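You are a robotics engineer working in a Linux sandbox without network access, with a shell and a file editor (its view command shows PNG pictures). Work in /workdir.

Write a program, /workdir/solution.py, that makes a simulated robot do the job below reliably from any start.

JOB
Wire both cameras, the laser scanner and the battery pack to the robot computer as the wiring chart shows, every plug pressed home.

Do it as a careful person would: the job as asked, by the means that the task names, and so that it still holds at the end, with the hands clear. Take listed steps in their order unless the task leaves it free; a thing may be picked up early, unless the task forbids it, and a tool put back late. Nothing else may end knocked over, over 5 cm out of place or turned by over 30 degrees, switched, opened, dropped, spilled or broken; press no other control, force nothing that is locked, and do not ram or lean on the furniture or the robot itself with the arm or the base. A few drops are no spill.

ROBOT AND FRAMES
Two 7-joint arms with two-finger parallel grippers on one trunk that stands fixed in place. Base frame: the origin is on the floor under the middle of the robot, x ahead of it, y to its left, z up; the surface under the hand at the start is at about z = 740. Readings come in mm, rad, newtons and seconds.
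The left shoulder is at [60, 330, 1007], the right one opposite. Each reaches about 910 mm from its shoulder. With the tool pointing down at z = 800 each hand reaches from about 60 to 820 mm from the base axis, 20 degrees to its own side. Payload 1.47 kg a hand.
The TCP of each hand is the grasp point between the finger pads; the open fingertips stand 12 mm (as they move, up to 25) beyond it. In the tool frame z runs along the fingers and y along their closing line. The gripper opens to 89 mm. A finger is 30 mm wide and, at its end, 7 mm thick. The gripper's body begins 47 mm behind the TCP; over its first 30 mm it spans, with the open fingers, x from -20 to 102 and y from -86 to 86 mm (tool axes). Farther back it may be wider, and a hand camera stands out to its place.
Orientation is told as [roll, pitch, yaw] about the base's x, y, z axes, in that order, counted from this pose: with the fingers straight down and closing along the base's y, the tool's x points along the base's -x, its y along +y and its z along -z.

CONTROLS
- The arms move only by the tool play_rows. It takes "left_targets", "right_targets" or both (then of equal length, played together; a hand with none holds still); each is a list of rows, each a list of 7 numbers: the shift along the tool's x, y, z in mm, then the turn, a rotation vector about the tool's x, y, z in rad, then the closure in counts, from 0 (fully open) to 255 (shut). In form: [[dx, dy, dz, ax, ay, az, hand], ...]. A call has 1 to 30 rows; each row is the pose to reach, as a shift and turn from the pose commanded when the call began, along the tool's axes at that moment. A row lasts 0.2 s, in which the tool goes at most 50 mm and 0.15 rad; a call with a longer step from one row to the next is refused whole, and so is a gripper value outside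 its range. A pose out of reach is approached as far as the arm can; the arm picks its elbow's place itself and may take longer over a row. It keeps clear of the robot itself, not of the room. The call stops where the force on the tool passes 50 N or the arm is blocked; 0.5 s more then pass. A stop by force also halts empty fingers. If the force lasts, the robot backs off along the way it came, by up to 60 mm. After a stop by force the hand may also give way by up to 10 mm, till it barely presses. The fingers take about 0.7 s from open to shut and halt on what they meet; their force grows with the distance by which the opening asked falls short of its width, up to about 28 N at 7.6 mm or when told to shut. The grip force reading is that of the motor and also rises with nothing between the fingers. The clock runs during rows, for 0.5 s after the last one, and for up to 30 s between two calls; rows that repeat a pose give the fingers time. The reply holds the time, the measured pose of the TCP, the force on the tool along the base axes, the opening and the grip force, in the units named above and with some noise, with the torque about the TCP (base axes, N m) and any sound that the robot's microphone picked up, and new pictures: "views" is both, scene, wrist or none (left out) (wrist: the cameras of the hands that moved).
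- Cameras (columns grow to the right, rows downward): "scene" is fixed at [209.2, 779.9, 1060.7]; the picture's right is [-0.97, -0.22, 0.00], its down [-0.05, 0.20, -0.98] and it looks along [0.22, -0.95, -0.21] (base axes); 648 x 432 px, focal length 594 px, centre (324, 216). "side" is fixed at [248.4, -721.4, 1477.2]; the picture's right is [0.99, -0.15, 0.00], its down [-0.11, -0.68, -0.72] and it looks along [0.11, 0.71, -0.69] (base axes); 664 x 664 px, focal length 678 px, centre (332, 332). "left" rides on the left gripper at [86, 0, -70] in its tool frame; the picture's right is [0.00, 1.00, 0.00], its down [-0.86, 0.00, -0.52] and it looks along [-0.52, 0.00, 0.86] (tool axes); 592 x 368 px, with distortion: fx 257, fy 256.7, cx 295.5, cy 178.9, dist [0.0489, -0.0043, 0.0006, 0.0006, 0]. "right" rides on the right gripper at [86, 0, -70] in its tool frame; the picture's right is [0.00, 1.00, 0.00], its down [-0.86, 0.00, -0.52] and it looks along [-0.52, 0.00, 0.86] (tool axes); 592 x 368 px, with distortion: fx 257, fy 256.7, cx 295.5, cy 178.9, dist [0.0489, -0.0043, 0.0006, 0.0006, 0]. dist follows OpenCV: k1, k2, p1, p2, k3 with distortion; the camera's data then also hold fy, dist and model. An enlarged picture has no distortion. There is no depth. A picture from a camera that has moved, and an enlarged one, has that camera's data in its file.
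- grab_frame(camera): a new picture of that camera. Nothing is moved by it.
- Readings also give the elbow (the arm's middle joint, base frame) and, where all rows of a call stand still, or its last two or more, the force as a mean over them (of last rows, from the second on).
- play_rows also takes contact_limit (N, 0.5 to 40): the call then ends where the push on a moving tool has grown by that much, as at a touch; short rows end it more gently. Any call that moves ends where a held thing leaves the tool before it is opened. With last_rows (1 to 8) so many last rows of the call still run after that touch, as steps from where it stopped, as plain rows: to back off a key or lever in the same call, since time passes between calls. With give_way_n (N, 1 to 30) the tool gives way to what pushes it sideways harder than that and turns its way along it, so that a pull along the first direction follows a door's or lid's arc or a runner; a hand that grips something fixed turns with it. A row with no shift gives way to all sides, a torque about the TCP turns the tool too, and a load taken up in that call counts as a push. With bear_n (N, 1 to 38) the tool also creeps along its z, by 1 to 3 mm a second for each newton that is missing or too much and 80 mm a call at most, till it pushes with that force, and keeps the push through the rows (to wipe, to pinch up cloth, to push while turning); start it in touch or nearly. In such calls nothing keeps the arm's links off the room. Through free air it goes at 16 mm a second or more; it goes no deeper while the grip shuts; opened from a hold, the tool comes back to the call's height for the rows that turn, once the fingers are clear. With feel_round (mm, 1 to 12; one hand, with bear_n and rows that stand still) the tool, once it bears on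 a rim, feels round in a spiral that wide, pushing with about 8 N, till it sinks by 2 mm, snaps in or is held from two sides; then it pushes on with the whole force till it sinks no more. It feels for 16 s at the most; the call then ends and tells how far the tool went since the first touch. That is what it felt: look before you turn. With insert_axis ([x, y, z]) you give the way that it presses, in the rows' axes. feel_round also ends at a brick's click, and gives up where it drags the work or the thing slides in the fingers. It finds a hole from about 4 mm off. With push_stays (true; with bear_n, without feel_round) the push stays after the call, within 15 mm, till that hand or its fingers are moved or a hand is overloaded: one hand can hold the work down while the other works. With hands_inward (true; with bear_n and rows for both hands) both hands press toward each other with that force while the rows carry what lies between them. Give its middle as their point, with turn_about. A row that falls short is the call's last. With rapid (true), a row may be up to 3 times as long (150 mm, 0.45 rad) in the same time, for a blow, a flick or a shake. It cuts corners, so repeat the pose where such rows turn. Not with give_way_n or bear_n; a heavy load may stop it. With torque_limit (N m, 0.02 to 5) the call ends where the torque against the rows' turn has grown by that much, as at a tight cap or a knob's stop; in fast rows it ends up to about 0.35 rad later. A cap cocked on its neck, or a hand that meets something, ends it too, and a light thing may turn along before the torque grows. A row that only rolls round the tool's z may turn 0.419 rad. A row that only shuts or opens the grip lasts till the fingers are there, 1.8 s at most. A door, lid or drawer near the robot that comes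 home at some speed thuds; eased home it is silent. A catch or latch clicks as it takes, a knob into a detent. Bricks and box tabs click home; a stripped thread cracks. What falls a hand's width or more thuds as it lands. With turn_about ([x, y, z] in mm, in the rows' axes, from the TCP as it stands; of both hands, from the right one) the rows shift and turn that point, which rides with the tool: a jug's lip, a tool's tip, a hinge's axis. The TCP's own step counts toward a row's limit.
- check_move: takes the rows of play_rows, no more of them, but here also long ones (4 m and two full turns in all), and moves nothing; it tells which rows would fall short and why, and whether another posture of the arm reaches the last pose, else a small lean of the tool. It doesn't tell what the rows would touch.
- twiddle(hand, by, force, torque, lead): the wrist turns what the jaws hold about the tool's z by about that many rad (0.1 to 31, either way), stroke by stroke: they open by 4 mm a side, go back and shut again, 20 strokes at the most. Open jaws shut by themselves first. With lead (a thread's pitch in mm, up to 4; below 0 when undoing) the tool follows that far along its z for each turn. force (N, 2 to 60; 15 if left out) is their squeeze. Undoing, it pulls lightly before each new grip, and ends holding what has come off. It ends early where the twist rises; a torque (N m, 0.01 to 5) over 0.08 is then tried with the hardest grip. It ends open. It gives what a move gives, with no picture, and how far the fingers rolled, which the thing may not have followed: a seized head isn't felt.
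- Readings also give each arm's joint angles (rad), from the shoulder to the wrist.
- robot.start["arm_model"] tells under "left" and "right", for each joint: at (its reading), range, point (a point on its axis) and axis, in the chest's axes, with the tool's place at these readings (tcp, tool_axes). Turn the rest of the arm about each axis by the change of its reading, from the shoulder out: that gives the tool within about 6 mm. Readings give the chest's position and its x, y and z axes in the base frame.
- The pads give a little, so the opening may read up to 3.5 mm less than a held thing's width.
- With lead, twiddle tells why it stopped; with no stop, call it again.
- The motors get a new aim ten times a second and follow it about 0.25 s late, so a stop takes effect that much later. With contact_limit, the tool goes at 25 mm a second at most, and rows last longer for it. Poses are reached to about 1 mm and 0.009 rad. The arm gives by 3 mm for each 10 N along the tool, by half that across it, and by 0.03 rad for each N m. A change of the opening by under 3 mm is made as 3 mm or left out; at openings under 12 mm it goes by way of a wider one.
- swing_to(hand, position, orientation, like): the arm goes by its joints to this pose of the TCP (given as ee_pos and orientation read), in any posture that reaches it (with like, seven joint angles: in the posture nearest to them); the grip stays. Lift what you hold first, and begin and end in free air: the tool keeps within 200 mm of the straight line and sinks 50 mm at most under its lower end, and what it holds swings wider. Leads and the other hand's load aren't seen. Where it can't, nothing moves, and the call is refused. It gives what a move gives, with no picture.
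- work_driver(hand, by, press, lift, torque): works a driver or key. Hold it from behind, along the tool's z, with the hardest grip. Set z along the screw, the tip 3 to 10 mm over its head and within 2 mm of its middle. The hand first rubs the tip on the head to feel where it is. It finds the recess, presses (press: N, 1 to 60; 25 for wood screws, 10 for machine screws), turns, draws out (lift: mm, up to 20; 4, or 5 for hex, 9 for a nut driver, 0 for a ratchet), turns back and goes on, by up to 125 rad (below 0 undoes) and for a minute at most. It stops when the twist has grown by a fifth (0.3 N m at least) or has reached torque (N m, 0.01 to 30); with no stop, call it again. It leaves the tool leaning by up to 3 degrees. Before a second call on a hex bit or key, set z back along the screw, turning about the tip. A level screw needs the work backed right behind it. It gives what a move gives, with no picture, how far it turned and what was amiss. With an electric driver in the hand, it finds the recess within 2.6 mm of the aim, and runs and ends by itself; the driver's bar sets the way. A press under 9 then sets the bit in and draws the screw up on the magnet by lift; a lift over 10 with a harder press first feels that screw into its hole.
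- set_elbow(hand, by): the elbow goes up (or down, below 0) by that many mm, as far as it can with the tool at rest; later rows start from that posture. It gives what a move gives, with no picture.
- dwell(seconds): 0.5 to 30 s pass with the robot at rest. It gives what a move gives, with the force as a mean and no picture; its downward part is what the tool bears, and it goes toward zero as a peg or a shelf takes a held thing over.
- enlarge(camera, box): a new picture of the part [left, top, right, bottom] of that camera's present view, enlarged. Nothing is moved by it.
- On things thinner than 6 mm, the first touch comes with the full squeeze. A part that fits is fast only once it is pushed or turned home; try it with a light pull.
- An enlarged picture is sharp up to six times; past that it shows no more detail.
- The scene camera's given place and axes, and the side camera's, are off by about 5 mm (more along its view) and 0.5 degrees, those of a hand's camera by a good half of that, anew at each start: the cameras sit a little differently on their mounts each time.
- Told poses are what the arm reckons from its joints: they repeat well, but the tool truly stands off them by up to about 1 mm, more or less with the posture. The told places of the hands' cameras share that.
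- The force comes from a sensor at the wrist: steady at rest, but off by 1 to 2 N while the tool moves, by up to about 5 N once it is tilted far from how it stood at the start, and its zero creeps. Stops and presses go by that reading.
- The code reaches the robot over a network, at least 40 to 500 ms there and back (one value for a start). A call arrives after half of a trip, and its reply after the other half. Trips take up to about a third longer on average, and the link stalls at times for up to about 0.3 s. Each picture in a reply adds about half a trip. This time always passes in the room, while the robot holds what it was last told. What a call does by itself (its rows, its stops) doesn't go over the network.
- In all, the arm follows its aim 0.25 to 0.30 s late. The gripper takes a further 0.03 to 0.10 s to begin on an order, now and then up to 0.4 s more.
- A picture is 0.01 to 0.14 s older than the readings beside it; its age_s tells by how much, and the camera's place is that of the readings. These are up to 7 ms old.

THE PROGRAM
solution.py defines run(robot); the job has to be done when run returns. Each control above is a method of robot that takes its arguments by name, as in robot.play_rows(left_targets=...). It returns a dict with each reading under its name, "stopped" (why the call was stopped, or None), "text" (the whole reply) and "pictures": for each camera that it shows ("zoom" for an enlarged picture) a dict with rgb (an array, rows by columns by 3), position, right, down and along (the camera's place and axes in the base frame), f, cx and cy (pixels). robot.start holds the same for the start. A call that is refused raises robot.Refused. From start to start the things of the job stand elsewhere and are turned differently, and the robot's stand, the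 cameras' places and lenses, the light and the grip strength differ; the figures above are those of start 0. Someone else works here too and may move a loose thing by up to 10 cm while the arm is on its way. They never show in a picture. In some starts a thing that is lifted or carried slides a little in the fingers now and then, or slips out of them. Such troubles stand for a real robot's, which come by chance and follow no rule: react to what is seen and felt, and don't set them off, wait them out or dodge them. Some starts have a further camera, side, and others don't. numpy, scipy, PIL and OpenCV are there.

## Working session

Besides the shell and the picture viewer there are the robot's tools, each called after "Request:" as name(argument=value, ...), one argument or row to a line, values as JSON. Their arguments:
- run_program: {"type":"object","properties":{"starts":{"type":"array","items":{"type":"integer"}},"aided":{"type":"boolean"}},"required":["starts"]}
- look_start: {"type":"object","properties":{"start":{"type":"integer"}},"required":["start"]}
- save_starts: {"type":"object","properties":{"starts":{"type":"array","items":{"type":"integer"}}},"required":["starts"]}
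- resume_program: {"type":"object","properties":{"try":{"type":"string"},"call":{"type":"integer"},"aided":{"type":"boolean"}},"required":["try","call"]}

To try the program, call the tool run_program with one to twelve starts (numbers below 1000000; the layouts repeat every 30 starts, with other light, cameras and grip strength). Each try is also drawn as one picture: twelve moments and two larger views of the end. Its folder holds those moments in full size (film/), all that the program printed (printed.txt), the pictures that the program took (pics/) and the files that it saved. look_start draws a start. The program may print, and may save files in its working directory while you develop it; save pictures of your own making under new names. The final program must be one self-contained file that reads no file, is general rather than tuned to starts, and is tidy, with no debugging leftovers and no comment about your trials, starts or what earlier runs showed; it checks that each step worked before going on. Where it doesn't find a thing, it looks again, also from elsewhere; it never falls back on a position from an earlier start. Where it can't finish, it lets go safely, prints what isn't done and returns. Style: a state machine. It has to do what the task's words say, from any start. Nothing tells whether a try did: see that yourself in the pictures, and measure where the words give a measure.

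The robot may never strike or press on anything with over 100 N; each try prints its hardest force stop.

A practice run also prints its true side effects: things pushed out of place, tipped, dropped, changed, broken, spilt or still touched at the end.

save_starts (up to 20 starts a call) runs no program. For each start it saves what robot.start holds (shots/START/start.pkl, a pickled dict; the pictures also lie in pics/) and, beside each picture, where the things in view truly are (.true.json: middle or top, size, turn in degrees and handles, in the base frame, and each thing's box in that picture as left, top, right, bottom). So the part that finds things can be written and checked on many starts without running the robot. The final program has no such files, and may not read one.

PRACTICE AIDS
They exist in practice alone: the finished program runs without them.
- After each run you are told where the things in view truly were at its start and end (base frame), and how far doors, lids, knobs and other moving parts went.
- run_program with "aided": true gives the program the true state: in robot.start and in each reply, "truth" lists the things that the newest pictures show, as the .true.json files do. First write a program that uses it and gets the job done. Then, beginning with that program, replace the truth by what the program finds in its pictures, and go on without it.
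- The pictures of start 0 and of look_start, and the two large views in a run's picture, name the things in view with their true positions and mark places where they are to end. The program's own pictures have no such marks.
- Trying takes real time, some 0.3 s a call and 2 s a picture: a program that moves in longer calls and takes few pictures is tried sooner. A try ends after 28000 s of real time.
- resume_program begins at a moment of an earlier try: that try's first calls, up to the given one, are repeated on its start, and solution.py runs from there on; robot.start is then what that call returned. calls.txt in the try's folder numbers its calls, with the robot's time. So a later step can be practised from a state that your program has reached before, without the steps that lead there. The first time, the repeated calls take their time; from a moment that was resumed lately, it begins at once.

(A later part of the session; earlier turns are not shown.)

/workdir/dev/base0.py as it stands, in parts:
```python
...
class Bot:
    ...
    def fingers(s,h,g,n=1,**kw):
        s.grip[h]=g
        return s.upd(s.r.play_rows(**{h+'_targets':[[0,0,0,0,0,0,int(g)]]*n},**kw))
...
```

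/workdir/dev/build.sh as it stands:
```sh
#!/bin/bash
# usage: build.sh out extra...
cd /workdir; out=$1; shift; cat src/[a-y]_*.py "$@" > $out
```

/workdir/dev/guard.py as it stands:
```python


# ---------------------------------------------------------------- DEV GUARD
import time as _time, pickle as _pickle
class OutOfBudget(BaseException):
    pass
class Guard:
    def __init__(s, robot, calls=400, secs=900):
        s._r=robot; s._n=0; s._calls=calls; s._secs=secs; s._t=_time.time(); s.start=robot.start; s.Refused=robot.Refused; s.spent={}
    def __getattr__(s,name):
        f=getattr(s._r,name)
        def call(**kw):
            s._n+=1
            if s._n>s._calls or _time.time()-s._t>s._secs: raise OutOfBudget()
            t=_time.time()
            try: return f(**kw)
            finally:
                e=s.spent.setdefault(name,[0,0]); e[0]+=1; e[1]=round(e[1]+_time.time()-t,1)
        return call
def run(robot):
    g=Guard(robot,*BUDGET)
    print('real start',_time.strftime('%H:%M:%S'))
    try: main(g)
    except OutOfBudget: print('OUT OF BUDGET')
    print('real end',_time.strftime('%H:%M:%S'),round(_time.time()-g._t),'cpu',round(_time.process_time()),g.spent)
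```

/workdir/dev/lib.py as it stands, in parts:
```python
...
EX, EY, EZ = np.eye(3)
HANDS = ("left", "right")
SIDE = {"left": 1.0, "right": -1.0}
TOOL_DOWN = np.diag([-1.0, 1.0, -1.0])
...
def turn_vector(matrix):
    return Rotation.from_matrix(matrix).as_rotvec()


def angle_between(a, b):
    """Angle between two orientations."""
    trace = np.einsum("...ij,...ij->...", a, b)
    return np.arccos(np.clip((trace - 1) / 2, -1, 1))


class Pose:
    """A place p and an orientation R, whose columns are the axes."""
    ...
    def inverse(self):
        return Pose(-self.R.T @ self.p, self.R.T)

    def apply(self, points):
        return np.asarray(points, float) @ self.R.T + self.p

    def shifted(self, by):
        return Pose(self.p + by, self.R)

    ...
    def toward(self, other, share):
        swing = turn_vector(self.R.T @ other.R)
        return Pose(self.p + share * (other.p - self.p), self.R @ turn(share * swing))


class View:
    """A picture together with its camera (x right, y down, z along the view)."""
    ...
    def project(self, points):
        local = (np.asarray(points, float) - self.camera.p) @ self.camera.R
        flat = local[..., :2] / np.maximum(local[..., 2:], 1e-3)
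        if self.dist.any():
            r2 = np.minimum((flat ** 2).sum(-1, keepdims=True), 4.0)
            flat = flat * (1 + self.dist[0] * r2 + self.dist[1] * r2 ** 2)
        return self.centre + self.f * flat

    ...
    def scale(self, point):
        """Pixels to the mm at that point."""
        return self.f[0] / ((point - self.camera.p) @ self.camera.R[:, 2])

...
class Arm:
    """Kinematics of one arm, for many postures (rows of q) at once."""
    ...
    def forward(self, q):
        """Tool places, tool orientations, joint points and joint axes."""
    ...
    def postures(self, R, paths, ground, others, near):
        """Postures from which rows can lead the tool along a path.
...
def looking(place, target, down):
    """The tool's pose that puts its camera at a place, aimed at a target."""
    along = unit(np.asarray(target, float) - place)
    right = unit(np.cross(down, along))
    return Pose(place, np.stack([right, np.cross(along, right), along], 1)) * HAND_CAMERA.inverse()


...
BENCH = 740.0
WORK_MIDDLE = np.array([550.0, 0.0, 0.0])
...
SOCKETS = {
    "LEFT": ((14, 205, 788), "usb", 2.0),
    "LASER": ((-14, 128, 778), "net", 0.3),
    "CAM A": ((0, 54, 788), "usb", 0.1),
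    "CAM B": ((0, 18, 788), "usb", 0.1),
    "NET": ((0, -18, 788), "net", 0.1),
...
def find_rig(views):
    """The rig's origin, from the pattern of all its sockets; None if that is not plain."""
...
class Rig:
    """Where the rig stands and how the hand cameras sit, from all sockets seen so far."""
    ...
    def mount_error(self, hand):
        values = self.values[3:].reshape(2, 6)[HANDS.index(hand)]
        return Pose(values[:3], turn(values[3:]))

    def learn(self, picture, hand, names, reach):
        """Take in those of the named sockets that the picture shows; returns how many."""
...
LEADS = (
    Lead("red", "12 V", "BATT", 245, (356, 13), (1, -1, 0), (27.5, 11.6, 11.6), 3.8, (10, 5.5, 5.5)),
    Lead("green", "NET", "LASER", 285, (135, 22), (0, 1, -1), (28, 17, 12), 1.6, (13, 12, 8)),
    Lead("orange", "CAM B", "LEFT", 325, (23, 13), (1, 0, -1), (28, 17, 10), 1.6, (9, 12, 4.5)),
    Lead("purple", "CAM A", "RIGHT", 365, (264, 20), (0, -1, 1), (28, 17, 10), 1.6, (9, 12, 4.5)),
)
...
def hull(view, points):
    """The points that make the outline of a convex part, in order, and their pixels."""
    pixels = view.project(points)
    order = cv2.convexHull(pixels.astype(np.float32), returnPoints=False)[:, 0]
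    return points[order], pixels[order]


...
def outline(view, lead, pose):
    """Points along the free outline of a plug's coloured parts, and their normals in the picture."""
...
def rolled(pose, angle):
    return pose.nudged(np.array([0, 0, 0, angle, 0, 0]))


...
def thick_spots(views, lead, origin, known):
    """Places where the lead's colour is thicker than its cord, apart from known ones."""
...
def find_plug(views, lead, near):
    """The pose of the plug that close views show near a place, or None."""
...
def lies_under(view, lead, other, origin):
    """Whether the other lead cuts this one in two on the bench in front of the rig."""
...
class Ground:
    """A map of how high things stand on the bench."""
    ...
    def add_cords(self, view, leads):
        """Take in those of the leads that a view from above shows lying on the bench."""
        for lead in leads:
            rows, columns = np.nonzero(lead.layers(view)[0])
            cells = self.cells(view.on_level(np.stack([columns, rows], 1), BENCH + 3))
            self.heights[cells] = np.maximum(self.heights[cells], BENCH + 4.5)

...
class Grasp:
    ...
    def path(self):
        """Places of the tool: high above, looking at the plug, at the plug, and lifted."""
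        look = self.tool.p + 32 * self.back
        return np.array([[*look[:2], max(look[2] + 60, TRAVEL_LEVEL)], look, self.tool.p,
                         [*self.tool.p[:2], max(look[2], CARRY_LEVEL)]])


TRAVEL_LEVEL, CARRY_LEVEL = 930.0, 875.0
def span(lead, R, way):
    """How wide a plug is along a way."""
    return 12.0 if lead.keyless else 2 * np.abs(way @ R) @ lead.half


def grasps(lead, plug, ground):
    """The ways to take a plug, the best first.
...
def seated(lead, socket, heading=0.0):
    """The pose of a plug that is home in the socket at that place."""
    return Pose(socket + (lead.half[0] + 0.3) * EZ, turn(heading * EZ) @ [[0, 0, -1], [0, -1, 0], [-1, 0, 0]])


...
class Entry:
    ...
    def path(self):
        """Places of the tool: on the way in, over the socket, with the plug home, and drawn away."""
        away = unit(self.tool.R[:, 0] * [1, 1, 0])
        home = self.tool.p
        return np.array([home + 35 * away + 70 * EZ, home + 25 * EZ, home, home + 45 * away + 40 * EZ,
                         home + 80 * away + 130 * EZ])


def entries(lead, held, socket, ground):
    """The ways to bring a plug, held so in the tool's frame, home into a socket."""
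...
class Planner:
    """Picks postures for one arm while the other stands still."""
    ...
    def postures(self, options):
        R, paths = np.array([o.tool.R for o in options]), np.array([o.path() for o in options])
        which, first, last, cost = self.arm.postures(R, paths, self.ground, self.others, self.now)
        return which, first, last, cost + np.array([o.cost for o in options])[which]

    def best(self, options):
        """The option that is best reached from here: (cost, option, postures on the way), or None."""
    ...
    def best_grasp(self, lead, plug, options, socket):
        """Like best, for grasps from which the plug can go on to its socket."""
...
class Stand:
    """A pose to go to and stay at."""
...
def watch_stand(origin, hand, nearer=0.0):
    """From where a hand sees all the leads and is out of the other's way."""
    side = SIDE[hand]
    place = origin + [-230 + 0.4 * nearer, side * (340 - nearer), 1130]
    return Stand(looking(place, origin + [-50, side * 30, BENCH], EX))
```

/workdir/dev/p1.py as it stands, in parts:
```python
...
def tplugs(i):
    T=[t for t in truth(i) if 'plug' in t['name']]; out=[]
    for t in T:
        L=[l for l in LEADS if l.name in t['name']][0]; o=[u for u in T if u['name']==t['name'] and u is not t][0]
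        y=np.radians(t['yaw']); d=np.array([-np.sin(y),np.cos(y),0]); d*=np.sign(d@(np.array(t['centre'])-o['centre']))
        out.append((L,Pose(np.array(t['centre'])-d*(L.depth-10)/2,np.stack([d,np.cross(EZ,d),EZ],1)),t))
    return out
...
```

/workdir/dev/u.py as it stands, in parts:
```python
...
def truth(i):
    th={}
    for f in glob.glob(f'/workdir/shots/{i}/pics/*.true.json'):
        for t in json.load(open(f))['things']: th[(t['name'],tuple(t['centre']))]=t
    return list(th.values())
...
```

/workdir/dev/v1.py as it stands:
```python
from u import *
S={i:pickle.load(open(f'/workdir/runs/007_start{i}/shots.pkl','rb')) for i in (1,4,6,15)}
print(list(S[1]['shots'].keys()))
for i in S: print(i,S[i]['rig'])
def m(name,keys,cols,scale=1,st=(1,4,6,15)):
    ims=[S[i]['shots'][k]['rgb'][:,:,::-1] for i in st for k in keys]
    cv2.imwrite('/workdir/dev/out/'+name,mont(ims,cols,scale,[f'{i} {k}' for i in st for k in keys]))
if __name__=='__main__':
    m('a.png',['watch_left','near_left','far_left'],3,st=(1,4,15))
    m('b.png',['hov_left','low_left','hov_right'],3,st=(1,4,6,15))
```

```bash
cd /workdir; cat > src/h_hands.py <<'E'

# ---------------------------------------------------------------- driving the robot

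class Hitch(Exception):
    """A step did not work out; the message says how."""


class Hands:
    """The robot's two hands and their cameras."""

    def __init__(self, robot):
        self.robot, self.readings = robot, dict(robot.start)
        self.arms = {hand: Arm(robot.start, hand) for hand in HANDS}
        self.counts = dict.fromkeys(HANDS, 0)
        self.lenses = {hand: View(robot.start["pictures"][hand]) for hand in HANDS}
        self.mounts = {hand: self.pose(hand).inverse() * self.lenses[hand].camera for hand in HANDS}

    def call(self, control, **arguments):
        try:
            reply = getattr(self.robot, control)(**arguments)
        except self.robot.Refused as refusal:
            raise Hitch(f"{control} was refused: {refusal}") from None
        self.readings.update(reply)
        return reply

    def pose(self, hand):
        orientation = Rotation.from_euler("xyz", self.readings[hand + "_orientation"]).as_matrix()
        return Pose(self.readings[hand + "_ee_pos"], orientation @ TOOL_DOWN)

    def joints(self, hand):
        return np.array(self.readings[hand + "_joint angles"])

    def gap(self, hand):
        return self.readings[hand + "_finger_gap"]

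    def rows(self, hand, steps, **options):
        targets = [[*map(float, step), self.counts[hand]] for step in steps]
        return self.call("play_rows", **{hand + "_targets": targets}, **options)

    def open_to(self, hand, gap):
        self.counts[hand] = int(np.clip(round((88.8 - gap) / 0.349), 0, 255))
        self.rows(hand, np.zeros((1, 6)))

    def shut(self, hand):
        self.counts[hand] = 255
        self.rows(hand, np.zeros((3, 6)))

    def slide(self, hand, *poses, stride=22.0, **options):
        """Go in straight lines through the poses; returns how far from the last the tool ends."""
        start = self.pose(hand).inverse()
        steps, before = [], self.pose(hand)
        for pose in poses:
            count = int(max(np.linalg.norm(pose.p - before.p) / stride, angle_between(pose.R, before.R) / 0.09)) + 1
            for k in range(1, count + 1):
                step = start * before.toward(pose, k / count)
                steps.append([*step.p, *turn_vector(step.R)])
            before = pose
        self.rows(hand, steps, **options)
        return np.linalg.norm(self.pose(hand).p - before.p)

    def move(self, hand, *poses, **options):
        """Like slide, through what is to be free air."""
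        miss = self.slide(hand, *poses, **options)
        if miss > 6:
            raise Hitch(f"the {hand} hand ended {miss:.0f} mm short ({self.readings['stopped']})")

    def swing(self, hand, postures):
        for joints in postures:
            (p,), (R,), _, _ = self.arms[hand].forward(joints[None])
            orientation = Rotation.from_matrix(R @ TOOL_DOWN).as_euler("xyz")
            reply = self.call("swing_to", hand=hand, position=p.tolist(), orientation=orientation.tolist(),
                              like=joints.tolist())
            if np.linalg.norm(self.pose(hand).p - p) > 15:
                raise Hitch(f"the {hand} arm's swing was cut short ({reply['stopped']})")

    def enlarge(self, hand, points, margin):
        """A picture from the hand's camera of the points and a margin in mm round them."""
        lens, points = self.lenses[hand], np.atleast_2d(points)
        lens.camera = self.pose(hand) * self.mounts[hand]
        pixels = np.clip(lens.project(points), 0, lens.size)
        half = np.ptp(pixels, axis=0) / 2 + margin * abs(lens.scale(points.mean(0)))
        half = lens.size * np.clip((half / lens.size).max(), 1 / 12, 1 / 2)
        middle = np.clip((pixels.max(0) + pixels.min(0)) / 2, half, lens.size - half)
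        box = [int(round(v)) for v in (*(middle - half), *(middle + half))]
        return self.call("enlarge", camera=hand, box=box)["pictures"]["zoom"]

E
cat > src/j_job.py <<'E'

# ---------------------------------------------------------------- the job

HITCHES_PER_LEAD = 7
MOST_STATES = 400
DEVICE_FIRST = False


@dataclass
class Task:
    """One plug on its way into one socket."""
    lead: Lead
    socket: str
    plug: Pose
    views: list
    hand: str
    grasp: Grasp
    postures: np.ndarray
    held: Pose = None
    entry: Entry = None
    pushes: int = 0


class Job:
    """The state machine: each state is a method that returns the next one, or None at the end."""

    def __init__(self, robot):
        self.hands, self.rig, self.task = Hands(robot), None, None
        self.home = set()
        self.hitches = Counter()

    def run(self):
        state = self.locate
        for _ in range(MOST_STATES):
            try:
                state = state()
            except Hitch as hitch:
                print(f"{state.__name__}: {hitch}")
                self.hitches[self.task.lead.name if self.task else None] += 1
                state = self.recover if self.rig and self.hitches[None] < 4 else None
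            if state is None:
                break
        missing = [name for name in SOCKETS if name not in self.home]
        print("Not done: no plug is home in " + ", ".join(missing) if missing else "All eight plugs are home.")

    # ---- helpers

    def ground(self):
        return Ground(self.rig.origin if self.rig else WORK_MIDDLE, self.home)

    def view(self, hand, points, margin):
        return View(self.hands.enlarge(hand, points, margin), self.rig.mount_error(hand))

    def sight_sockets(self, hand, names, margin, reach):
        """Look at sockets, to know better where they are; returns how many were seen."""
        picture = self.hands.enlarge(hand, [self.rig.socket(name) for name in names], margin)
        return self.rig.learn(picture, hand, [name for name in SOCKETS if name not in self.home], reach)

    def go(self, hand, options):
        """Swing the arm to the first place of the option that it reaches best."""
        plan = Planner(self.hands, hand, self.ground()).best(options)
        if plan is None:
            raise Hitch(f"the {hand} arm finds no way")
        self.hands.swing(hand, plan[2])
        return plan[1]

    def watch(self, hand):
        stand = watch_stand(self.rig.origin, hand)
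        if np.linalg.norm(self.hands.pose(hand).p - stand.tool.p) > 25:
            self.go(hand, [stand])

    def loose_leads(self):
        return [lead for lead in LEADS if not {lead.port, lead.device} <= self.home]

    def loose_plugs(self, lead, views):
        """The lead's plugs that are not home, each with the close views that show it."""
        known = [seated(lead, self.rig.socket(name)).p for name in (lead.port, lead.device) if name in self.home]
        found = []
        for spot in thick_spots(views, lead, self.rig.origin, known):
            if len(found) + len(known) < 2 and all(np.linalg.norm(spot - plug.p) > 30 for plug, _ in found):
                close = [self.view(hand, spot, 45) for hand in HANDS]
                plug = find_plug(close, lead, spot)
                if plug and all(np.linalg.norm(plug.p - p) > 9 for p in known + [other.p for other, _ in found]):
                    found.append((plug, close))
        return found

    def plan_task(self, lead, views):
        """The next plug of that lead and how to take it; None if there is no way."""
        sockets = [name for name in (lead.port, lead.device)[::-1 if DEVICE_FIRST else 1] if name not in self.home]
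        plugs = self.loose_plugs(lead, views)
        plugs.sort(key=lambda found: found[0].p[1] * np.sign(SOCKETS[lead.device][0][1]))
        ground = self.ground()
        for view in views:
            ground.add_cords(view, [other for other in self.loose_leads() if other is not lead])
        for (plug, close), socket in zip(plugs, sockets):
            options = grasps(lead, plug, ground)[:6]
            plans = {hand: Planner(self.hands, hand, ground).best_grasp(lead, plug, options, self.rig.socket(socket))
                     for hand in HANDS}
            hand = min(HANDS, key=lambda hand: plans[hand][0] if plans[hand] else np.inf)
            if plans[hand]:
                return Task(lead, socket, plug, close, hand, *plans[hand][1:])
        return None

    def measure_hold(self):
        """See how the plug sits in the fingers."""
        task, tool = self.task, self.hands.pose(self.task.hand)
        lead, gap = task.lead, self.hands.gap(task.hand)
        if gap < 8:
            raise Hitch(f"the {lead.name} plug is not in the hand")
        before = tool * task.held
        view = self.view(task.hand, before.apply([[-24, 0, 0], lead.nose]), 6)
        closing = tool.R[:, 1]

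        def holds(pose):
            shift = (pose.p - before.p) / 4
            return np.array([(pose.p - tool.p) @ closing / 0.7, pose.R[:, 0] @ closing / 0.03,
                             (span(lead, pose.R, closing) - gap) / 0.3, *shift])

        def merit(fit):
            return fit[1][0] - 0.01 * (holds(fit[0])[:3] ** 2).sum() - 0.03 * angle_between(fit[0].R, before.R)

        rolls = np.radians([0] if lead.keyless else [0, -25, 25, -55, 55, 90])
        pose, shares = max((fit_plug([view], lead, rolled(before, roll), holds=holds) for roll in rolls), key=merit)
        if shares[0] < 0.5:
            raise Hitch(f"the {lead.name} plug is not seen in the hand")
        task.held = tool.inverse() * pose

    # ---- states

    def locate(self):
        """Find the rig; if the first pictures do not show it, look from other places."""
        origin = find_rig(self.hands.lenses.values())
        for shift in ([0, 0, 0], [-60, 70, 0], [60, -70, 0]):
            if origin is None:
                for hand in HANDS:
                    self.go(hand, [watch_stand(WORK_MIDDLE + shift, hand, 100)])
                pictures = [self.hands.enlarge(hand, WORK_MIDDLE + BENCH * EZ, 220) for hand in HANDS]
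                origin = find_rig([View(picture) for picture in pictures])
        if origin is None:
            raise Hitch("the rig is not in sight")
        self.rig = Rig(origin)
        return self.calibrate

    def calibrate(self):
        """Look at the sockets from far and from near, which tells how the cameras really sit."""
        for hand in HANDS:
            self.watch(hand)
        for hand in HANDS:
            self.sight_sockets(hand, SOCKETS, 30, 15)
        ports = [lead.port for lead in LEADS]
        middle = self.rig.origin + 788 * EZ
        for hand in HANDS:
            places = [middle + [x, SIDE[hand] * y, z] for x, z in ((-140, 120), (-110, 150)) for y in (-30, 20, 70)]
            self.go(hand, [Stand(looking(place, middle + [25, 0, 0], EX)) for place in places])
            seen = self.sight_sockets(hand, ports, 20, 9)
            self.watch(hand)
            if seen < 2:
                raise Hitch(f"the {hand} camera does not show the computer's ports")
        return self.choose

    def choose(self):
        """Look over the bench and settle on the next plug: a lead begun comes first, then one on top."""
        self.task, origin, loose = None, self.rig.origin, self.loose_leads()
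        if not loose:
            return None
        bench = origin + [[x, y, BENCH] for x in (-300, 20) for y in (-300, 270)]
        views = [self.view(hand, bench, 0) for hand in HANDS]

        def rank(lead):
            covers = sum(lies_under(view, lead, other, origin) for other in loose if other is not lead for view in views)
            return self.hitches[lead.name] // 3, not self.home & {lead.port, lead.device}, covers

        for lead in sorted(loose, key=rank):
            if self.hitches[lead.name] < HITCHES_PER_LEAD:
                self.task = self.plan_task(lead, views)
                if self.task:
                    return self.approach
        raise Hitch("no loose plug is in sight and within reach")

    def approach(self):
        """Bring the hand close over the plug and look at it once more."""
        task, hands = self.task, self.hands
        lead, hand = task.lead, task.hand
        hands.open_to(hand, task.grasp.gap)
        hands.swing(hand, task.postures)
        hands.move(hand, Pose(task.grasp.path()[1], task.grasp.tool.R))
        close = self.view(hand, task.plug.p, 36)
        plug, shares = fit_plug([close, *task.views], lead, task.plug)
        if shares[0] < 0.6 or shares[1:].max() < 0.55:
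            plug = find_plug([close, self.view(HANDS[1 - HANDS.index(hand)], task.plug.p, 45)], lead, task.plug.p)
        if plug is None:
            raise Hitch(f"the {lead.name} plug is no longer where it was")
        ground = self.ground()
        ground.add_cords(close, [other for other in self.loose_leads() if other is not lead])

        def change(grasp):
            return angle_between(grasp.tool.R, task.grasp.tool.R)

        options = [grasp for grasp in grasps(lead, plug, ground) if change(grasp) < 0.5]
        if not options:
            raise Hitch(f"there is no room to take the {lead.name} plug from here")
        task.plug, task.grasp = plug, min(options, key=lambda grasp: grasp.cost + (change(grasp) / 0.15) ** 2)
        return self.take

    def take(self):
        """Lower the fingers round the plug, shut them and lift it."""
        task, hands = self.task, self.hands
        lead, hand, grasp = task.lead, task.hand, task.grasp
        hands.move(hand, grasp.tool.shifted(28 * grasp.back), grasp.tool.shifted(14 * grasp.back))
        if hands.slide(hand, grasp.tool, stride=5, contact_limit=9) > 3.5:
            raise Hitch(f"the fingers met something over the {lead.name} plug")
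        task.held = hands.pose(hand).inverse() * task.plug
        task.held.p[1] = 0
        hands.shut(hand)
        if not 8 < hands.gap(hand) < 22:
            raise Hitch(f"the fingers did not shut on the {lead.name} plug")
        hands.move(hand, grasp.tool.shifted(10 * EZ), Pose(grasp.path()[3], grasp.tool.R), stride=16)
        self.measure_hold()
        return self.carry

    def carry(self):
        """Turn the plug nose down and bring it over its socket."""
        task = self.task
        task.entry = self.go(task.hand, entries(task.lead, task.held, self.rig.socket(task.socket), self.ground()))
        self.sight_sockets(task.hand, [task.socket], 28, 5)
        return self.align

    def aim(self, height):
        """The tool's pose that holds the plug so far above its seat."""
        task = self.task
        home = seated(task.lead, self.rig.socket(task.socket), task.entry.heading)
        return home.shifted(height * EZ) * task.held.inverse()

    def align(self):
        """Set the plug's tip just over the hole, going by how the plug sits in the hand now."""
        task, hands = self.task, self.hands
        hands.move(task.hand, self.aim(task.lead.depth + 16))
        self.measure_hold()
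        if angle_between(self.aim(0).R, hands.pose(task.hand).R) > 0.45:
            return self.carry
        hands.move(task.hand, self.aim(task.lead.depth + 9), self.aim(task.lead.depth + 3), stride=5)
        return self.press

    def press(self):
        """Push the plug straight home."""
        task, hands = self.task, self.hands
        down = hands.pose(task.hand).R.T @ -EZ
        reply = hands.rows(task.hand, np.zeros((5, 6)), bear_n=30, feel_round=4, insert_axis=down.tolist())
        task.pushes += 1
        left = (hands.pose(task.hand) * task.held).p[2] - seated(task.lead, self.rig.socket(task.socket)).p[2]
        if "snap" in reply["text"] or left < 1.5:
            return self.release
        hands.move(task.hand, hands.pose(task.hand).shifted(20 * EZ), stride=8)
        if task.pushes >= 3:
            raise Hitch(f"the {task.lead.name} plug does not go into {task.socket}")
        return self.align

    def release(self):
        """Let go, draw the hand away and see that the plug is home."""
        task, hands = self.task, self.hands
        hands.open_to(task.hand, hands.gap(task.hand) + 8)
        task.held, task.entry.tool = None, hands.pose(task.hand)
        aside, above = (Pose(place, task.entry.tool.R) for place in task.entry.path()[3:])
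        hands.move(task.hand, aside, stride=12)
        home = seated(task.lead, self.rig.socket(task.socket), task.entry.heading)
        plug, shares = fit_plug([self.view(task.hand, home.p, 32)], task.lead, home)
        self.home.add(task.socket)
        hands.move(task.hand, above)
        self.watch(task.hand)
        return self.choose

    def recover(self):
        """Lay down what is held, free the hands and go back to look over the bench."""
        task, hands = self.task, self.hands
        if task and task.held and hands.gap(task.hand) > 8:
            task.held = None
            if hands.pose(task.hand).p[2] > task.grasp.tool.p[2] + 20:
                self.go(task.hand, [Stand(Pose(task.grasp.path()[3], task.grasp.tool.R))])
                hands.move(task.hand, task.grasp.tool.shifted(25 * EZ))
                hands.slide(task.hand, task.grasp.tool.shifted(2 * EZ), stride=5, contact_limit=6)
        if task:
            hands.open_to(task.hand, 30)
        for hand in HANDS:
            pose = hands.pose(hand)
            if pose.p[2] < TRAVEL_LEVEL - 10:
                hands.slide(hand, pose.shifted((TRAVEL_LEVEL - pose.p[2]) * EZ))
            self.watch(hand)
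        return self.choose


def run(robot):
    Job(robot).run()
E
cat > dev/dbg.py <<'E'

# ---------------------------------------------------------------- DEV LOGGING
import builtins as _b, sys as _sys, os as _os
BUDGET=(900,2400)
np.set_printoptions(precision=1,suppress=True,linewidth=220)
_log=open('log.txt','w')
def note(*a): _b.print(*a,file=_log,flush=True)
def print(*a): note('!!',*a); _b.print(*[str(x)[:110] for x in a])
def _P(P): return f"p{P.p} d{(P.R[:,0]*100).round().astype(int)} roll{np.degrees(np.arctan2(P.R[2,1],P.R[2,2])):.0f}"
def _H(P):
    d=P.R[:,0]; return f"p{P.p} lean{np.degrees(np.arctan2(d[0],d[2])):.1f} yaw{np.degrees(d[1]):.1f} roll{(np.degrees(np.arctan2(P.R[1,2],-P.R[1,1]))+90)%180-90:.1f}"
_n=[0]
def _draw(name,v,L,P):
    k=1.0; im=np.clip(255*(v.rgb[:,:,::-1]/255.)**.75,0,255).astype(np.uint8).copy()
    if P is not None and v.scale(P.p)>0:
        pts,_=outline(v,L,P)
        for q in v.project(pts): cv2.circle(im,tuple(np.round(q*8).astype(int)),7,(0,255,255),-1,cv2.LINE_AA,3)
        cv2.polylines(im,[np.round(hull(v,P.apply(L.tip))[1]*8).astype(np.int32)],True,(255,0,0),1,cv2.LINE_AA,3)
    _n[0]+=1; cv2.imwrite(f'd{_n[0]:03d}_{name}.jpg',im)
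_fits=[]
_fp=fit_plug
def fit_plug(views,lead,pose,*a,**k):
    r=_fp(views,lead,pose,*a,**k); _fits.append((views,r)); return r
def _wrap(cls,name,after):
    f=getattr(cls,name)
    @functools.wraps(f)
    def g(self,*a,**k):
        _fits.clear() if cls is Job else None; t=_time.process_time()
        try: r=f(self,*a,**k)
        except Hitch:
            if cls is Job and _fits and self.task: _draw('fail_'+name,_fits[-1][0][0],self.task.lead,max(_fits,key=lambda x:x[1][1][0])[1][0]); note('  fail shares',[x[1][1].round(2).tolist() for x in _fits])
            raise
        after(self,r,_time.process_time()-t,*a,**k); return r
    setattr(cls,name,g)
def _call(s,r,t,control,**k):
    s.ncall=getattr(s,'ncall',0)+1
    if control in('play_rows','swing_to'):
        h=k.get('hand') or ('left' if 'left_targets' in k else 'right'); x=r['text']
        extra=[l for l in x.split('\n') if not l.startswith(('left_','right_','clock','chest')) and l.strip()]
        note(f"    #{s.ncall} {control[:5]} {h[0]} t{r['clock']:.0f} p{np.array(r[h+'_ee_pos'])} q{s.joints(h)} F{np.array(r[h+'_contact_force']).round()} gap{r[h+'_finger_gap']}",r['stopped'] or '',' | '.join(extra)[:400])
_wrap(Hands,'call',_call)
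def _lp(s,r,t,lead,views):
    for P,vs in r:
        note(' plug',lead.name,_P(P.shifted(-s.rig.origin)),_fp(vs,lead,P,(1,))[1].round(2).tolist())
        for v in vs: _draw('far',v,lead,P)
_wrap(Job,'loose_plugs',_lp)
def _pt(s,r,t,lead,views):
    note('TASK',lead.name,'NONE' if r is None else f"{r.socket} {r.hand} cost{r.grasp.cost:.1f} {_H(r.grasp.tool.inverse()*r.plug)} q{r.postures[-1]}",f'cpu{t:.1f}')
_wrap(Job,'plan_task',_pt)
def _ap(s,r,t):
    k=s.task; note(' close',_P(k.plug.shifted(-s.rig.origin)),f'cost{k.grasp.cost:.1f}',_H(k.grasp.tool.inverse()*k.plug),[x[1][1].round(2).tolist() for x in _fits][:3]); _draw('close',_fits[0][0][0],k.lead,k.plug)
_wrap(Job,'approach',_ap)
def _mh(s,r,t):
    k=s.task; P=s.hands.pose(k.hand)*k.held; v=_fits[0][0][0]; note(' held',_H(k.held),'gap',s.hands.gap(k.hand),_fp([v],k.lead,P,(1,))[1].round(2).tolist()); _draw('held',v,k.lead,P)
_wrap(Job,'measure_hold',_mh)
def _ss(s,r,t,*a): note(' sockets',r,'origin',s.rig.origin,[s.rig.mount_error(h).p for h in HANDS])
_wrap(Job,'sight_sockets',_ss)
def _pr(s,r,t):
    k=s.task; note(' PRESS',k.lead.name,k.socket,r.__name__,'nose-socket',(s.hands.pose(k.hand)*k.held).apply(k.lead.nose)-s.rig.socket(k.socket))
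_wrap(Job,'press',_pr)
def _rl(s,r,t):
    k=s.task
    if _fits: v,(P,sh)=_fits[-1]; note(' seated',k.socket,P.p-seated(k.lead,s.rig.socket(k.socket)).p,sh.round(2).tolist()); _draw('seated',v[0],k.lead,P)
_wrap(Job,'release',_rl)
_run=run
def main(robot):
    try: _run(robot)
    except Exception:
        import traceback; note(traceback.format_exc()); _b.print(traceback.format_exc()[-600:])
E
cat > dev/mk.sh <<'E'
#!/bin/bash
cd /workdir; ./dev/build.sh dev/lib.py; ./dev/build.sh solution.py dev/dbg.py "$@" dev/guard.py; python -m pyflakes dev/lib.py 2>/dev/null; python -c "import ast;ast.parse(open('solution.py').read())"
E
chmod +x dev/mk.sh; dev/mk.sh
cat > dev/o1.py <<'E'
from p1 import *
import time
class FH:
    def __init__(s,st): s.arms={h:Arm(st,h) for h in HANDS}; s.q={h:np.array(st[h+'_joint angles']) for h in HANDS}
    def joints(s,h): return s.q[h]
def setup(i):
    b=[t for t in truth(i) if t['name']=='battery'][0]['centre']; o=np.array([b[0]+80,b[1]+352,0.]); H=FH(start(i)); G=Ground(o)
    for h in HANDS:
        p=Planner(H,h,G).best([watch_stand(o,h)])
        if p is None: print(i,'no watch',h)
        else: H.q[h]=p[2][-1]
    return o,H,G
if __name__=='__main__':
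  for i in eval(sys.argv[1]):
    o,H,G=setup(i); t=time.time(); row=[]
    for h in HANDS:
        m=o+788*EZ; p=Planner(H,h,G).best([Stand(looking(m+[x,SIDE[h]*y,z],m+[25,0,0],EX)) for x,z in ((-140,120),(-110,150)) for y in (-30,20,70)]); row.append(p and round(p[0],1))
    for L in LEADS:
        P=min([P for l,P,_ in tplugs(i) if l is L],key=lambda P:P.p[1]*np.sign(SOCKETS[L.device][0][1]))
        op=grasps(L,P,G)[:6]
        for s in (L.port,L.device):
            pl=[Planner(H,h,G).best_grasp(L,P,op,o+SOCKETS[s][0]) for h in HANDS]
            row.append(s+':'+'/'.join('-' if p is None else '%.0f'%p[0] for p in pl))
    print(i,o[:2],*row,round(time.time()-t,1))
E
cd dev; timeout 500 python o1.py 'range(0,30,3)' | tail -n +6
```

```text
0 [475. -28.] 1.1 1.1 12 V:15/4 BATT:11/4 NET:4/11 LASER:8/14 CAM B:36/- LEFT:36/- CAM A:11/7 RIGHT:24/- 8.4
3 [475. -78.] 1.1 1.3 12 V:11/4 BATT:12/4 NET:4/11 LASER:4/28 CAM B:32/23 LEFT:38/- CAM A:14/8 RIGHT:29/19 8.3
6 [525.  72.] 1.3 1.1 12 V:12/5 BATT:13/5 NET:8/11 LASER:12/15 CAM B:7/16 LEFT:23/25 CAM A:17/6 RIGHT:22/7 8.9
9 [475.  22.] 1.1 1.1 12 V:14/6 BATT:11/6 NET:4/11 LASER:13/14 CAM B:8/24 LEFT:22/22 CAM A:11/7 RIGHT:23/14 9.4
12 [475. 122.] 1.0 1.1 12 V:7/4 BATT:6/4 NET:9/11 LASER:17/17 CAM B:13/6 LEFT:-/29 CAM A:30/8 RIGHT:-/9 10.7
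15 [525. -78.] 1.2 1.3 12 V:11/4 BATT:12/4 NET:5/13 LASER:6/24 CAM B:6/13 LEFT:7/22 CAM A:14/7 RIGHT:26/- 11.8
18 [475.  22.] 1.1 1.1 12 V:17/4 BATT:10/4 NET:20/25 LASER:27/14 CAM B:9/12 LEFT:22/22 CAM A:21/8 RIGHT:27/15 10.2
21 [475.  72.] 1.3 1.1 12 V:14/5 BATT:17/7 NET:6/13 LASER:11/14 CAM B:24/16 LEFT:28/27 CAM A:9/6 RIGHT:15/9 11.8
24 [475. -78.] 1.1 1.3 12 V:7/3 BATT:7/4 NET:4/13 LASER:4/29 CAM B:7/19 LEFT:10/25 CAM A:8/11 RIGHT:20/24 10.8
27 [625. 122.] 2.0 1.4 12 V:25/19 BATT:23/18 NET:5/16 LASER:5/23 CAM B:21/16 LEFT:20/- CAM A:14/9 RIGHT:22/8 9.4
```

```bash
cd /workdir; sed -i 's/^BUDGET=.*/BUDGET=(170,500)/' dev/dbg.py; dev/mk.sh
```

```text
(no output)
```

Request:
run_program(
  starts=[24,9],
  aided=true,
)

```text
start 24: the program ran to its end; ended at 220 s after 170 calls; force stops 0; side effects: rig green a is still touched; picture: runs/009_start24/film.png
truly, at the start (base frame, mm): green lead middle [331.0, -64.0, 743.0]; green plug middle [324.0, 100.0, 746.0], turned -7.0 degrees; green plug middle [342.0, -229.0, 746.0], turned -4.0 degrees; red lead middle [375.0, -136.0, 744.0]; red plug middle [329.0, 1.0, 746.0], turned 25.0 degrees; red plug middle [399.0, -279.0, 746.0], turned 8.0 degrees; orange lead middle [335.0, -86.0, 744.0]; orange plug middle [381.0, 93.0, 745.0], turned -8.0 degrees; orange plug middle [289.0, -265.0, 745.0], turned -9.0 degrees; purple lead middle [249.0, -125.0, 743.0]; purple plug middle [233.0, 80.0, 745.0], turned 5.0 degrees; purple plug middle [266.0, -330.0, 745.0], turned 5.0 degrees; drive unit middle [288.0, -432.0, 771.0], turned -90.0 degrees; battery middle [395.0, -430.0, 751.0], turned -86.0 degrees; top deck middle [505.0, -470.0, 748.0], turned -88.0 degrees; motor board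 middle [395.0, -510.0, 751.0], turned -93.0 degrees
truly, at the end (base frame, mm): green lead middle [444.0, -55.0, 819.0]; green plug middle [459.0, 49.0, 819.0], turned 86.0 degrees; green plug middle [369.0, -176.0, 750.0], turned -42.0 degrees; red lead middle [491.0, -205.0, 827.0]; red plug middle [476.0, -132.0, 802.0], turned 41.0 degrees; red plug middle [424.0, -268.0, 753.0], turned -56.0 degrees; orange lead middle [497.0, 38.0, 888.0]; orange plug middle [488.0, 127.0, 803.0], turned 90.0 degrees; orange plug middle [475.0, -60.0, 803.0], turned -90.0 degrees; purple lead middle [249.0, -125.0, 743.0]; purple plug middle [233.0, 80.0, 745.0], turned 5.0 degrees; purple plug middle [266.0, -330.0, 745.0], turned 5.0 degrees; wiring chart middle [713.0, -144.0, 873.0], turned -87.0 degrees
real start 12:07:15
approach: there is no room to take the red plug from here
approach: there is no room to take the red plug from here
approach: there is no room to take the red plug from here
OUT OF BUDGET
real end 12:13:09 354 cpu 19 {'swing_to': [53, 103.7], 'enlarge': [62, 77.3], 'play_rows': [55, 148.3]}

start 9: the program ran to its end; ended at 266 s after 170 calls; force stops 0; side effects: none; picture: runs/009_start9/film.png
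truly, at the start (base frame, mm): green lead middle [349.0, 56.0, 743.0]; green plug middle [346.0, 224.0, 746.0], turned -2.0 degrees; green plug middle [354.0, -111.0, 746.0], turned 0.0 degrees; red lead middle [394.0, 79.0, 743.0]; red plug middle [389.0, 225.0, 746.0], turned 1.0 degrees; red plug middle [397.0, -67.0, 746.0], turned 2.0 degrees; orange lead middle [298.0, -3.0, 743.0]; orange plug middle [300.0, 183.0, 745.0], turned 0.0 degrees; orange plug middle [294.0, -188.0, 745.0], turned 2.0 degrees; purple lead middle [286.0, -57.0, 744.0]; purple plug middle [255.0, 144.0, 745.0], turned 0.0 degrees; purple plug middle [326.0, -257.0, 745.0], turned 7.0 degrees; drive unit middle [288.0, -332.0, 771.0], turned -90.0 degrees; battery middle [395.0, -330.0, 751.0], turned -86.0 degrees; wiring chart middle [739.0, -1.0, 873.0], turned -91.0 degrees; drive unit middle [288.0, -418.0, 771.0], turned -90.0 degrees
truly, at the end (base frame, mm): green lead middle [494.0, 73.0, 872.0]; green plug middle [460.0, 150.0, 791.0], turned 90.0 degrees; green plug middle [475.0, 4.0, 801.0], turned -90.0 degrees; red lead middle [491.0, -96.0, 818.0]; red plug middle [474.0, -32.0, 803.0], turned 79.0 degrees; red plug middle [416.0, -136.0, 749.0], turned -5.0 degrees; orange lead middle [298.0, -3.0, 743.0]; orange plug middle [300.0, 183.0, 745.0], turned 0.0 degrees; orange plug middle [294.0, -188.0, 745.0], turned 2.0 degrees; purple lead middle [286.0, -57.0, 744.0]; purple plug middle [255.0, 144.0, 745.0], turned 0.0 degrees; purple plug middle [326.0, -257.0, 745.0], turned 7.0 degrees; drive unit middle [288.0, -332.0, 771.0], turned -90.0 degrees; battery middle [395.0, -330.0, 751.0], turned -86.0 degrees; drive unit middle [288.0, -418.0, 771.0],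 turned -90.0 degrees; motor board middle [395.0, -410.0, 751.0], turned -93.0 degrees
real start 12:07:15
press: the green plug does not go into LASER
recover: swing_to was refused: it found no way there; nothing moved
OUT OF BUDGET
real end 12:14:59 463 cpu 18 {'swing_to': [46, 93.0], 'enlarge': [63, 81.1], 'play_rows': [61, 265.6]}
```

```bash
cd /workdir/runs/009_start9; grep -v '^    #' log.txt | cut -c1-190; grep -E 'heard|felt|stop' log.txt | cut -c1-420 | sed -e 's/q\[[^]]*\]//' | head -12
```

```text
!! real start 12:07:15
 sockets 8 origin [471.   22.6   0. ] [array([ 0.1, -0. ,  0.4]), array([0., 0., 0.])]
 sockets 8 origin [473.4  23.1   0. ] [array([0.4, 1.1, 0.8]), array([-0.4, -1. , -3. ])]
 sockets 4 origin [473.4  23.5  -0.2] [array([0.8, 1.9, 0.8]), array([-0.2, -1.1, -2.5])]
 sockets 4 origin [474.3  22.5  -0.4] [array([-0.4,  2.3,  1.6]), array([-0.3,  0.1, -3.5])]
 plug red p[-78.4 -89.4 745.8] d[   2 -100    1] roll0 [0.96, 0.97]
 plug red p[-85.9 202.7 746. ] d[ -1 100  -3] roll1 [0.98, 0.91]
TASK red 12 V right cost2.3 p[-6.  -0.  30.1] lean45.0 yaw-0.0 roll0.5 q[-0.   0.5  1.1  2.1  0.1  0.2 -0.9] cpu2.0
 close p[-83.8 202.4 740.5] d[ -3 100   0] roll5 cost11.5 p[-4.6 -0.  33.4] lean55.0 yaw-0.0 roll4.9 [[0.82, 0.69, 0.42]]
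 held p[-0.4  1.5 31. ] lean55.8 yaw0.9 roll6.5 gap 11.6 [0.65]
 sockets 1 origin [475.4  22.2  -0.2] [array([-0.7,  3.2,  2.2]), array([-0.7,  1. , -3. ])]
 held p[-3.  -0.1 33.9] lean39.1 yaw0.5 roll24.6 gap 11.6 [0.67]
 PRESS red 12 V align nose-socket [-0.7  0.4 10.6]
 held p[-2.8  0.2 31.8] lean60.8 yaw0.8 roll20.0 gap 11.6 [0.5]
 PRESS red 12 V release nose-socket [ 7.1 -0.6 -9. ]
 seated 12 V [ 0.2  0.4 -0.1] [0.91]
 plug red p[ -59.4 -158.7  748.5] d[-97   8 -22] roll6 [0.96, 0.96]
TASK red NONE cpu0.3
 plug green p[-128.8  199.8  745.8] d[  4 100   0] roll0 [0.99, 0.86]
 plug green p[-120.9 -131.6  745.9] d[   1 -100    0] roll1 [0.97, 0.96]
TASK green LASER right cost0.5 p[-8.  -0.  27.1] lean35.0 yaw-0.0 roll-0.0 q[ 1.3  0.2 -0.2  2.1  1.8  0.5 -2.1] cpu2.1
 close p[-128.5  200.6  744.9] d[  3 100   2] roll2 cost2.9 p[-9.9 -0.  28.4] lean35.0 yaw-0.0 roll-0.0 [[0.93, 0.7, 0.83]]
 held p[-10.    1.4  28.8] lean28.6 yaw1.4 roll1.0 gap 17.2 [0.71]
 sockets 1 origin [475.5  22.3  -0.1] [array([-0.5,  3.3,  2.1]), array([-0.6,  1. , -3. ])]
 held p[-10.   -0.3  30.2] lean49.4 yaw0.7 roll1.3 gap 17.2 [0.58]
 PRESS green LASER align nose-socket [-2.1  0.1 13.1]
 held p[-11.   -0.4  29.2] lean45.5 yaw-0.4 roll-0.3 gap 17.2 [0.64]
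 PRESS green LASER align nose-socket [ 3.3 -0.4 12.2]
 held p[-11.   -0.4  27.3] lean50.7 yaw0.5 roll-0.5 gap 17.2 [0.68]
!! press: the green plug does not go into LASER
!! recover: swing_to was refused: it found no way there; nothing moved
 plug red p[ -59.4 -159.   748.2] d[-97   8 -21] roll9 [0.96, 0.97]
TASK red NONE cpu0.3
 plug green p[-114.9 -109.1  745.7] d[-47 -88   0] roll179 [0.99, 0.97]
 plug green p[-104.4  194.3  746.1] d[-81  59  -4] roll5 [0.86, 0.92]
TASK green NET left cost7.8 p[-3.9  0.  31.9] lean55.0 yaw0.0 roll-0.0 q[ 2.5 -0.7 -1.6  2.2 -0.2  0.7 -1.1] cpu1.5
 close p[-112.9 -107.   743.1] d[-48 -87   9] roll175 cost15.5 p[-2.1  0.  33.3] lean63.0 yaw0.0 roll-10.0 [[0.58, 0.9, 0.26], [0.88, 0.18], [0.93, 0.09]]
 held p[ 0.2 -1.3 31.9] lean60.5 yaw1.1 roll-0.0 gap 17.2 [0.78]
 sockets 1 origin [475.   22.3  -0.1] [array([-0.6,  2.9,  1.8]), array([-0.6,  0.7, -3.2])]
 held p[ 1.4 -0.5 32.9] lean58.5 yaw0.9 roll-1.3 gap 17.2 [0.62]
 PRESS green NET release nose-socket [  8.4   0.6 -17. ]
 seated NET [ 0.9  0.2 -0.5] [0.91]
 plug red p[ -59.5 -159.1  748.3] d[-97   8 -21] roll9 [0.96, 0.97]
TASK red NONE cpu0.3
 plug green p[-83.8 168.2 752.8] d[-95 -11 -29] roll38 [0.99, 0.95]
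TASK green LASER left cost0.8 p[-4.4  0.  28.2] lean45.0 yaw0.0 roll10.0 q[ 1.7 -0.8 -1.5  2.2 -0.2  1.4 -2.8] cpu1.2
 close p[-82.5 168.  753.5] d[-95 -11 -28] roll38 cost0.8 p[-3.9  0.  27.6] lean45.0 yaw0.0 roll10.0 [[0.95, 0.39, 0.83]]
 held p[-5.7 -0.8 30.5] lean43.2 yaw0.5 roll-0.8 gap 17.2 [0.76]
 sockets 1 origin [474.8  22.2  -0.1] [array([-0.7,  2.9,  1.7]), array([-0.7,  0.7, -3.3])]
 held p[-4.9 -0.9 31.1] lean46.1 yaw0.7 roll0.0 gap 17.2 [0.7]
 PRESS green LASER release nose-socket [  8.3   0.9 -14. ]
 seated LASER [-1.3  0.5 -0.4] [0.98]
 plug red p[ -59.4 -159.1  748.5] d[-97   8 -22] roll6 [0.96, 0.96]
TASK red NONE cpu0.3
 plug purple p[-220.7  121.5  744.9] d[  1 100   0] roll0 [0.92, 0.83]
 plug purple p[-149.1 -279.3  745.1] d[-24  58  78] roll105 [0.33, 0.64]
TASK purple CAM A right cost2.6 p[-8.9 -0.  27.7] lean35.0 yaw-0.0 roll0.0 q[-0.6  0.5  1.6  2.7 -0.3 -0.3 -0.5] cpu1.7
!! OUT OF BUDGET
!! real end 12:14:59 463 cpu 18 {'swing_to': [46, 93.0], 'enlarge': [63, 81.1], 'play_rows': [61, 265.6]}
    #44 play_ r t78 p[448.8 -26.5 811. ]  F[-1. -2.  5.] gap11.6 stopped in row 5 (right hand): it sank and bears again, or is held from two sides; the commanded pose is now the measured one right joints allow a turn about the tool's z of: [4.363, -2.618] | the right tool went since the first touch: [2.2, 0.0, -13.7] | heard: snap | stopped in row 5 (right hand): it sank and bears
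    #79 play_ r t130 p[422.6 151.3 805.8]  F[-5. -3.  8.] gap17.2 stopped in row 5 (right hand): it sank and bears again, or is held from two sides; the commanded pose is now the measured one right joints allow a turn about the tool's z of: [4.712, -2.269] | the right tool went since the first touch: [-9.2, 1.1, -8.6] | stopped in row 5 (right hand): it sank and bears again, or is
    #84 play_ r t148 p[431.1 150.  805.1]  F[-2. -1.  4.] gap16.8 stopped in row 5 (right hand): it sank and bears again, or is held from two sides; the commanded pose is now the measured one right joints allow a turn about the tool's z of: [5.236, -2.094] | the right tool went since the first touch: [-1.5, -0.9, -9.4] | stopped in row 5 (right hand): it sank and bears again, or i
    #89 play_ r t160 p[431.1 150.7 804.9]  F[-2. -2.  5.] gap17.2 stopped in row 5 (right hand): it sank and bears again, or is held from two sides; the commanded pose is now the measured one right joints allow a turn about the tool's z of: [5.061, -2.269] | the right tool went since the first touch: [-1.6, -0.3, -4.2] | stopped in row 5 (right hand): it sank and bears again, or i
    #123 play_ l t207 p[448.9   5.9 811. ]  F[0. 0. 2.] gap17.2 stopped in row 5 (left hand): it sank and bears again, or is held from two sides; the commanded pose is now the measured one left joints allow a turn about the tool's z of: [4.538, -3.316] | the left tool went since the first touch: [0.5, 0.3, -19.1] | heard: snap | stopped in row 5 (left hand): it sank and bears agai
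    #152 play_ l t248 p[436.4 151.7 804.3]  F[-0.  1.  2.] gap17.2 stopped in row 5 (left hand): it sank and bears again, or is held from two sides; the commanded pose is now the measured one left joints allow a turn about the tool's z of: [2.793, -3.316] | the left tool went since the first touch: [1.9, 0.5, -14.1] | heard: snap | stopped in row 5 (left hand): it sank and bears a
```

```bash
cd /workdir/runs/009_start24; grep -v '^    #' log.txt | cut -c1-170 | grep -v sockets; ls *.jpg | tr '\n' ' '
```

```text
!! real start 12:07:15
 plug red p[ -76.8 -202.3  745.8] d[ 13 -99   0] roll-1 [0.91, 0.96]
 plug red p[-146.3   79.1  746.6] d[-42  91  -4] roll4 [0.9, 0.97]
TASK red 12 V right cost0.1 p[-4.4 -0.  28.5] lean45.0 yaw-0.0 roll4.5 q[ 1.9 -0.7 -1.3  2.5  0.1  0.7 -1.4] cpu2.2
 close p[-145.4   77.6  746.5] d[-42  91  -4] roll2 cost0.1 p[-4.4 -0.  28.5] lean45.0 yaw-0.0 roll1.6 [[0.92, 0.71, 0.7]]
 held p[-4.3 -0.5 28.5] lean46.8 yaw0.7 roll17.4 gap 11.6 [0.65]
 held p[-3.2 -2.9 29. ] lean34.9 yaw0.0 roll11.2 gap 11.6 [0.7]
 PRESS red 12 V release nose-socket [  1.7  -3.3 -10.1]
 seated 12 V [-0.2 -0.4 -0.3] [0.95]
 plug red p[ -51.9 -191.   753.5] d[-87 -29 -39] roll16 [0.44, 0.96]
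TASK red BATT right cost13.4 p[-9.7  0.  33.8] lean45.0 yaw0.0 roll-4.2 q[ 0.3  0.   0.   2.1 -0.2  1.4 -2.8] cpu1.1
  fail shares [[0.9, 0.33, 0.56]]
!! approach: there is no room to take the red plug from here
 plug red p[ -51.7 -191.1  753. ] d[-87 -28 -41] roll17 [0.5, 0.95]
TASK red BATT right cost13.4 p[-9.7  0.  33.8] lean45.0 yaw0.0 roll-3.4 q[ 0.5 -0.  -0.1  2.2 -0.2  1.4 -2.8] cpu1.2
  fail shares [[0.89, 0.27, 0.56]]
!! approach: there is no room to take the red plug from here
 plug red p[ -51.8 -190.8  752.8] d[-86 -28 -42] roll16 [0.59, 0.96]
TASK red BATT right cost11.8 p[-4.6  0.  33.4] lean55.0 yaw0.0 roll-3.6 q[ 1.  -0.2 -0.6  2.3 -0.4  1.3 -2.7] cpu1.2
  fail shares [[0.85, 0.5, 0.53], [0.95, 0.79]]
!! approach: there is no room to take the red plug from here
 plug orange p[-94.5 170.8 745. ] d[14 99  1] roll0 [0.97, 0.94]
 plug orange p[-186.5 -187.6  745.6] d[-15 -99   2] roll0 [0.55, 0.99]
TASK orange CAM B left cost1.5 p[-8.2  0.  27.2] lean35.0 yaw0.0 roll0.0 q[ 1.   0.3  0.1  2.1  1.7  0.5 -2.1] cpu1.8
 close p[-184.4 -186.9  743.4] d[-15 -99   3] roll-4 cost9.7 p[-11.3   0.   29.4] lean35.0 yaw0.0 roll0.0 [[0.23, 0.32, 0.37], [0.97, 0.06], [0.9, 0.05]]
 held p[-11.2  -1.9  30.5] lean39.2 yaw0.9 roll1.0 gap 17.2 [0.56]
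 held p[-11.1  -2.3  30. ] lean32.1 yaw0.6 roll-0.5 gap 17.2 [0.82]
 PRESS orange CAM B release nose-socket [  5.6   0.2 -10.8]
 seated CAM B [ 1.8 -0.3 -1.4] [0.98]
 plug orange p[-102.6  188.3  744.8] d[-41  91   1] roll1 [0.97, 0.98]
TASK orange LEFT left cost12.7 p[-8.3 -0.  32. ] lean45.0 yaw-0.0 roll10.0 q[-0.1  0.8  1.3  1.7 -0.8  2.1 -2.8] cpu1.4
 close p[-102.3  189.5  744.1] d[-41  91   0] roll1 cost7.0 p[-3.1 -0.  30.9] lean55.0 yaw-0.0 roll0.0 [[0.94, 0.27, 0.95]]
 held p[-3.3 -1.8 31.4] lean57.7 yaw0.1 roll-2.4 gap 17.2 [0.7]
 held p[-1.2 -1.1 31.4] lean57.6 yaw0.7 roll-0.6 gap 16.8 [0.61]
 PRESS orange LEFT release nose-socket [ 5.   0.2 -9.7]
 seated LEFT [ 0.2 -0.4 -0.6] [1.0]
 plug green p[-152.   176.5  746.2] d[12 99  1] roll0 [0.97, 0.85]
 plug green p[-133.  -150.4  746. ] d[  -5 -100    0] roll-0 [0.74, 0.97]
TASK green LASER right cost1.3 p[-5.5 -0.  29.2] lean45.0 yaw-0.0 roll-0.0 q[-0.9  0.5  1.8  2.7  0.  -0.  -0.7] cpu1.8
 close p[-152.5  176.8  747.3] d[13 99 -9] roll-4 cost0.3 p[-4.9 -0.  28.7] lean45.0 yaw-0.0 roll-0.0 [[0.86, 0.77, 0.26]]
 held p[-7.1 -1.7 31.3] lean50.4 yaw-0.9 roll1.4 gap 17.6 [0.81]
 held p[-6.6 -2.  32.9] lean51.7 yaw-0.6 roll1.5 gap 17.6 [0.8]
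!! OUT OF BUDGET
!! real end 12:13:09 354 cpu 19 {'swing_to': [53, 103.7], 'enlarge': [62, 77.3], 'play_rows': [55, 148.3]}
d001_far.jpg d002_far.jpg d003_far.jpg d004_far.jpg d005_close.jpg d006_held.jpg d007_held.jpg d008_seated.jpg d009_far.jpg d010_far.jpg d011_fail_approach.jpg d012_far.jpg d013_far.jpg d014_fail_approach.jpg d015_far.jpg d016_far.jpg d017_fail_approach.jpg d018_far.jpg d019_far.jpg d020_far.jpg d021_far.jpg d022_close.jpg d023_held.jpg d024_held.jpg d025_seated.jpg d026_far.jpg d027_far.jpg d028_close.jpg d029_held.jpg d030_held.jpg d031_seated.jpg d032_far.jpg d033_far.jpg d034_far.jpg d035_far.jpg d036_close.jpg d037_held.jpg d038_held.jpg 
```

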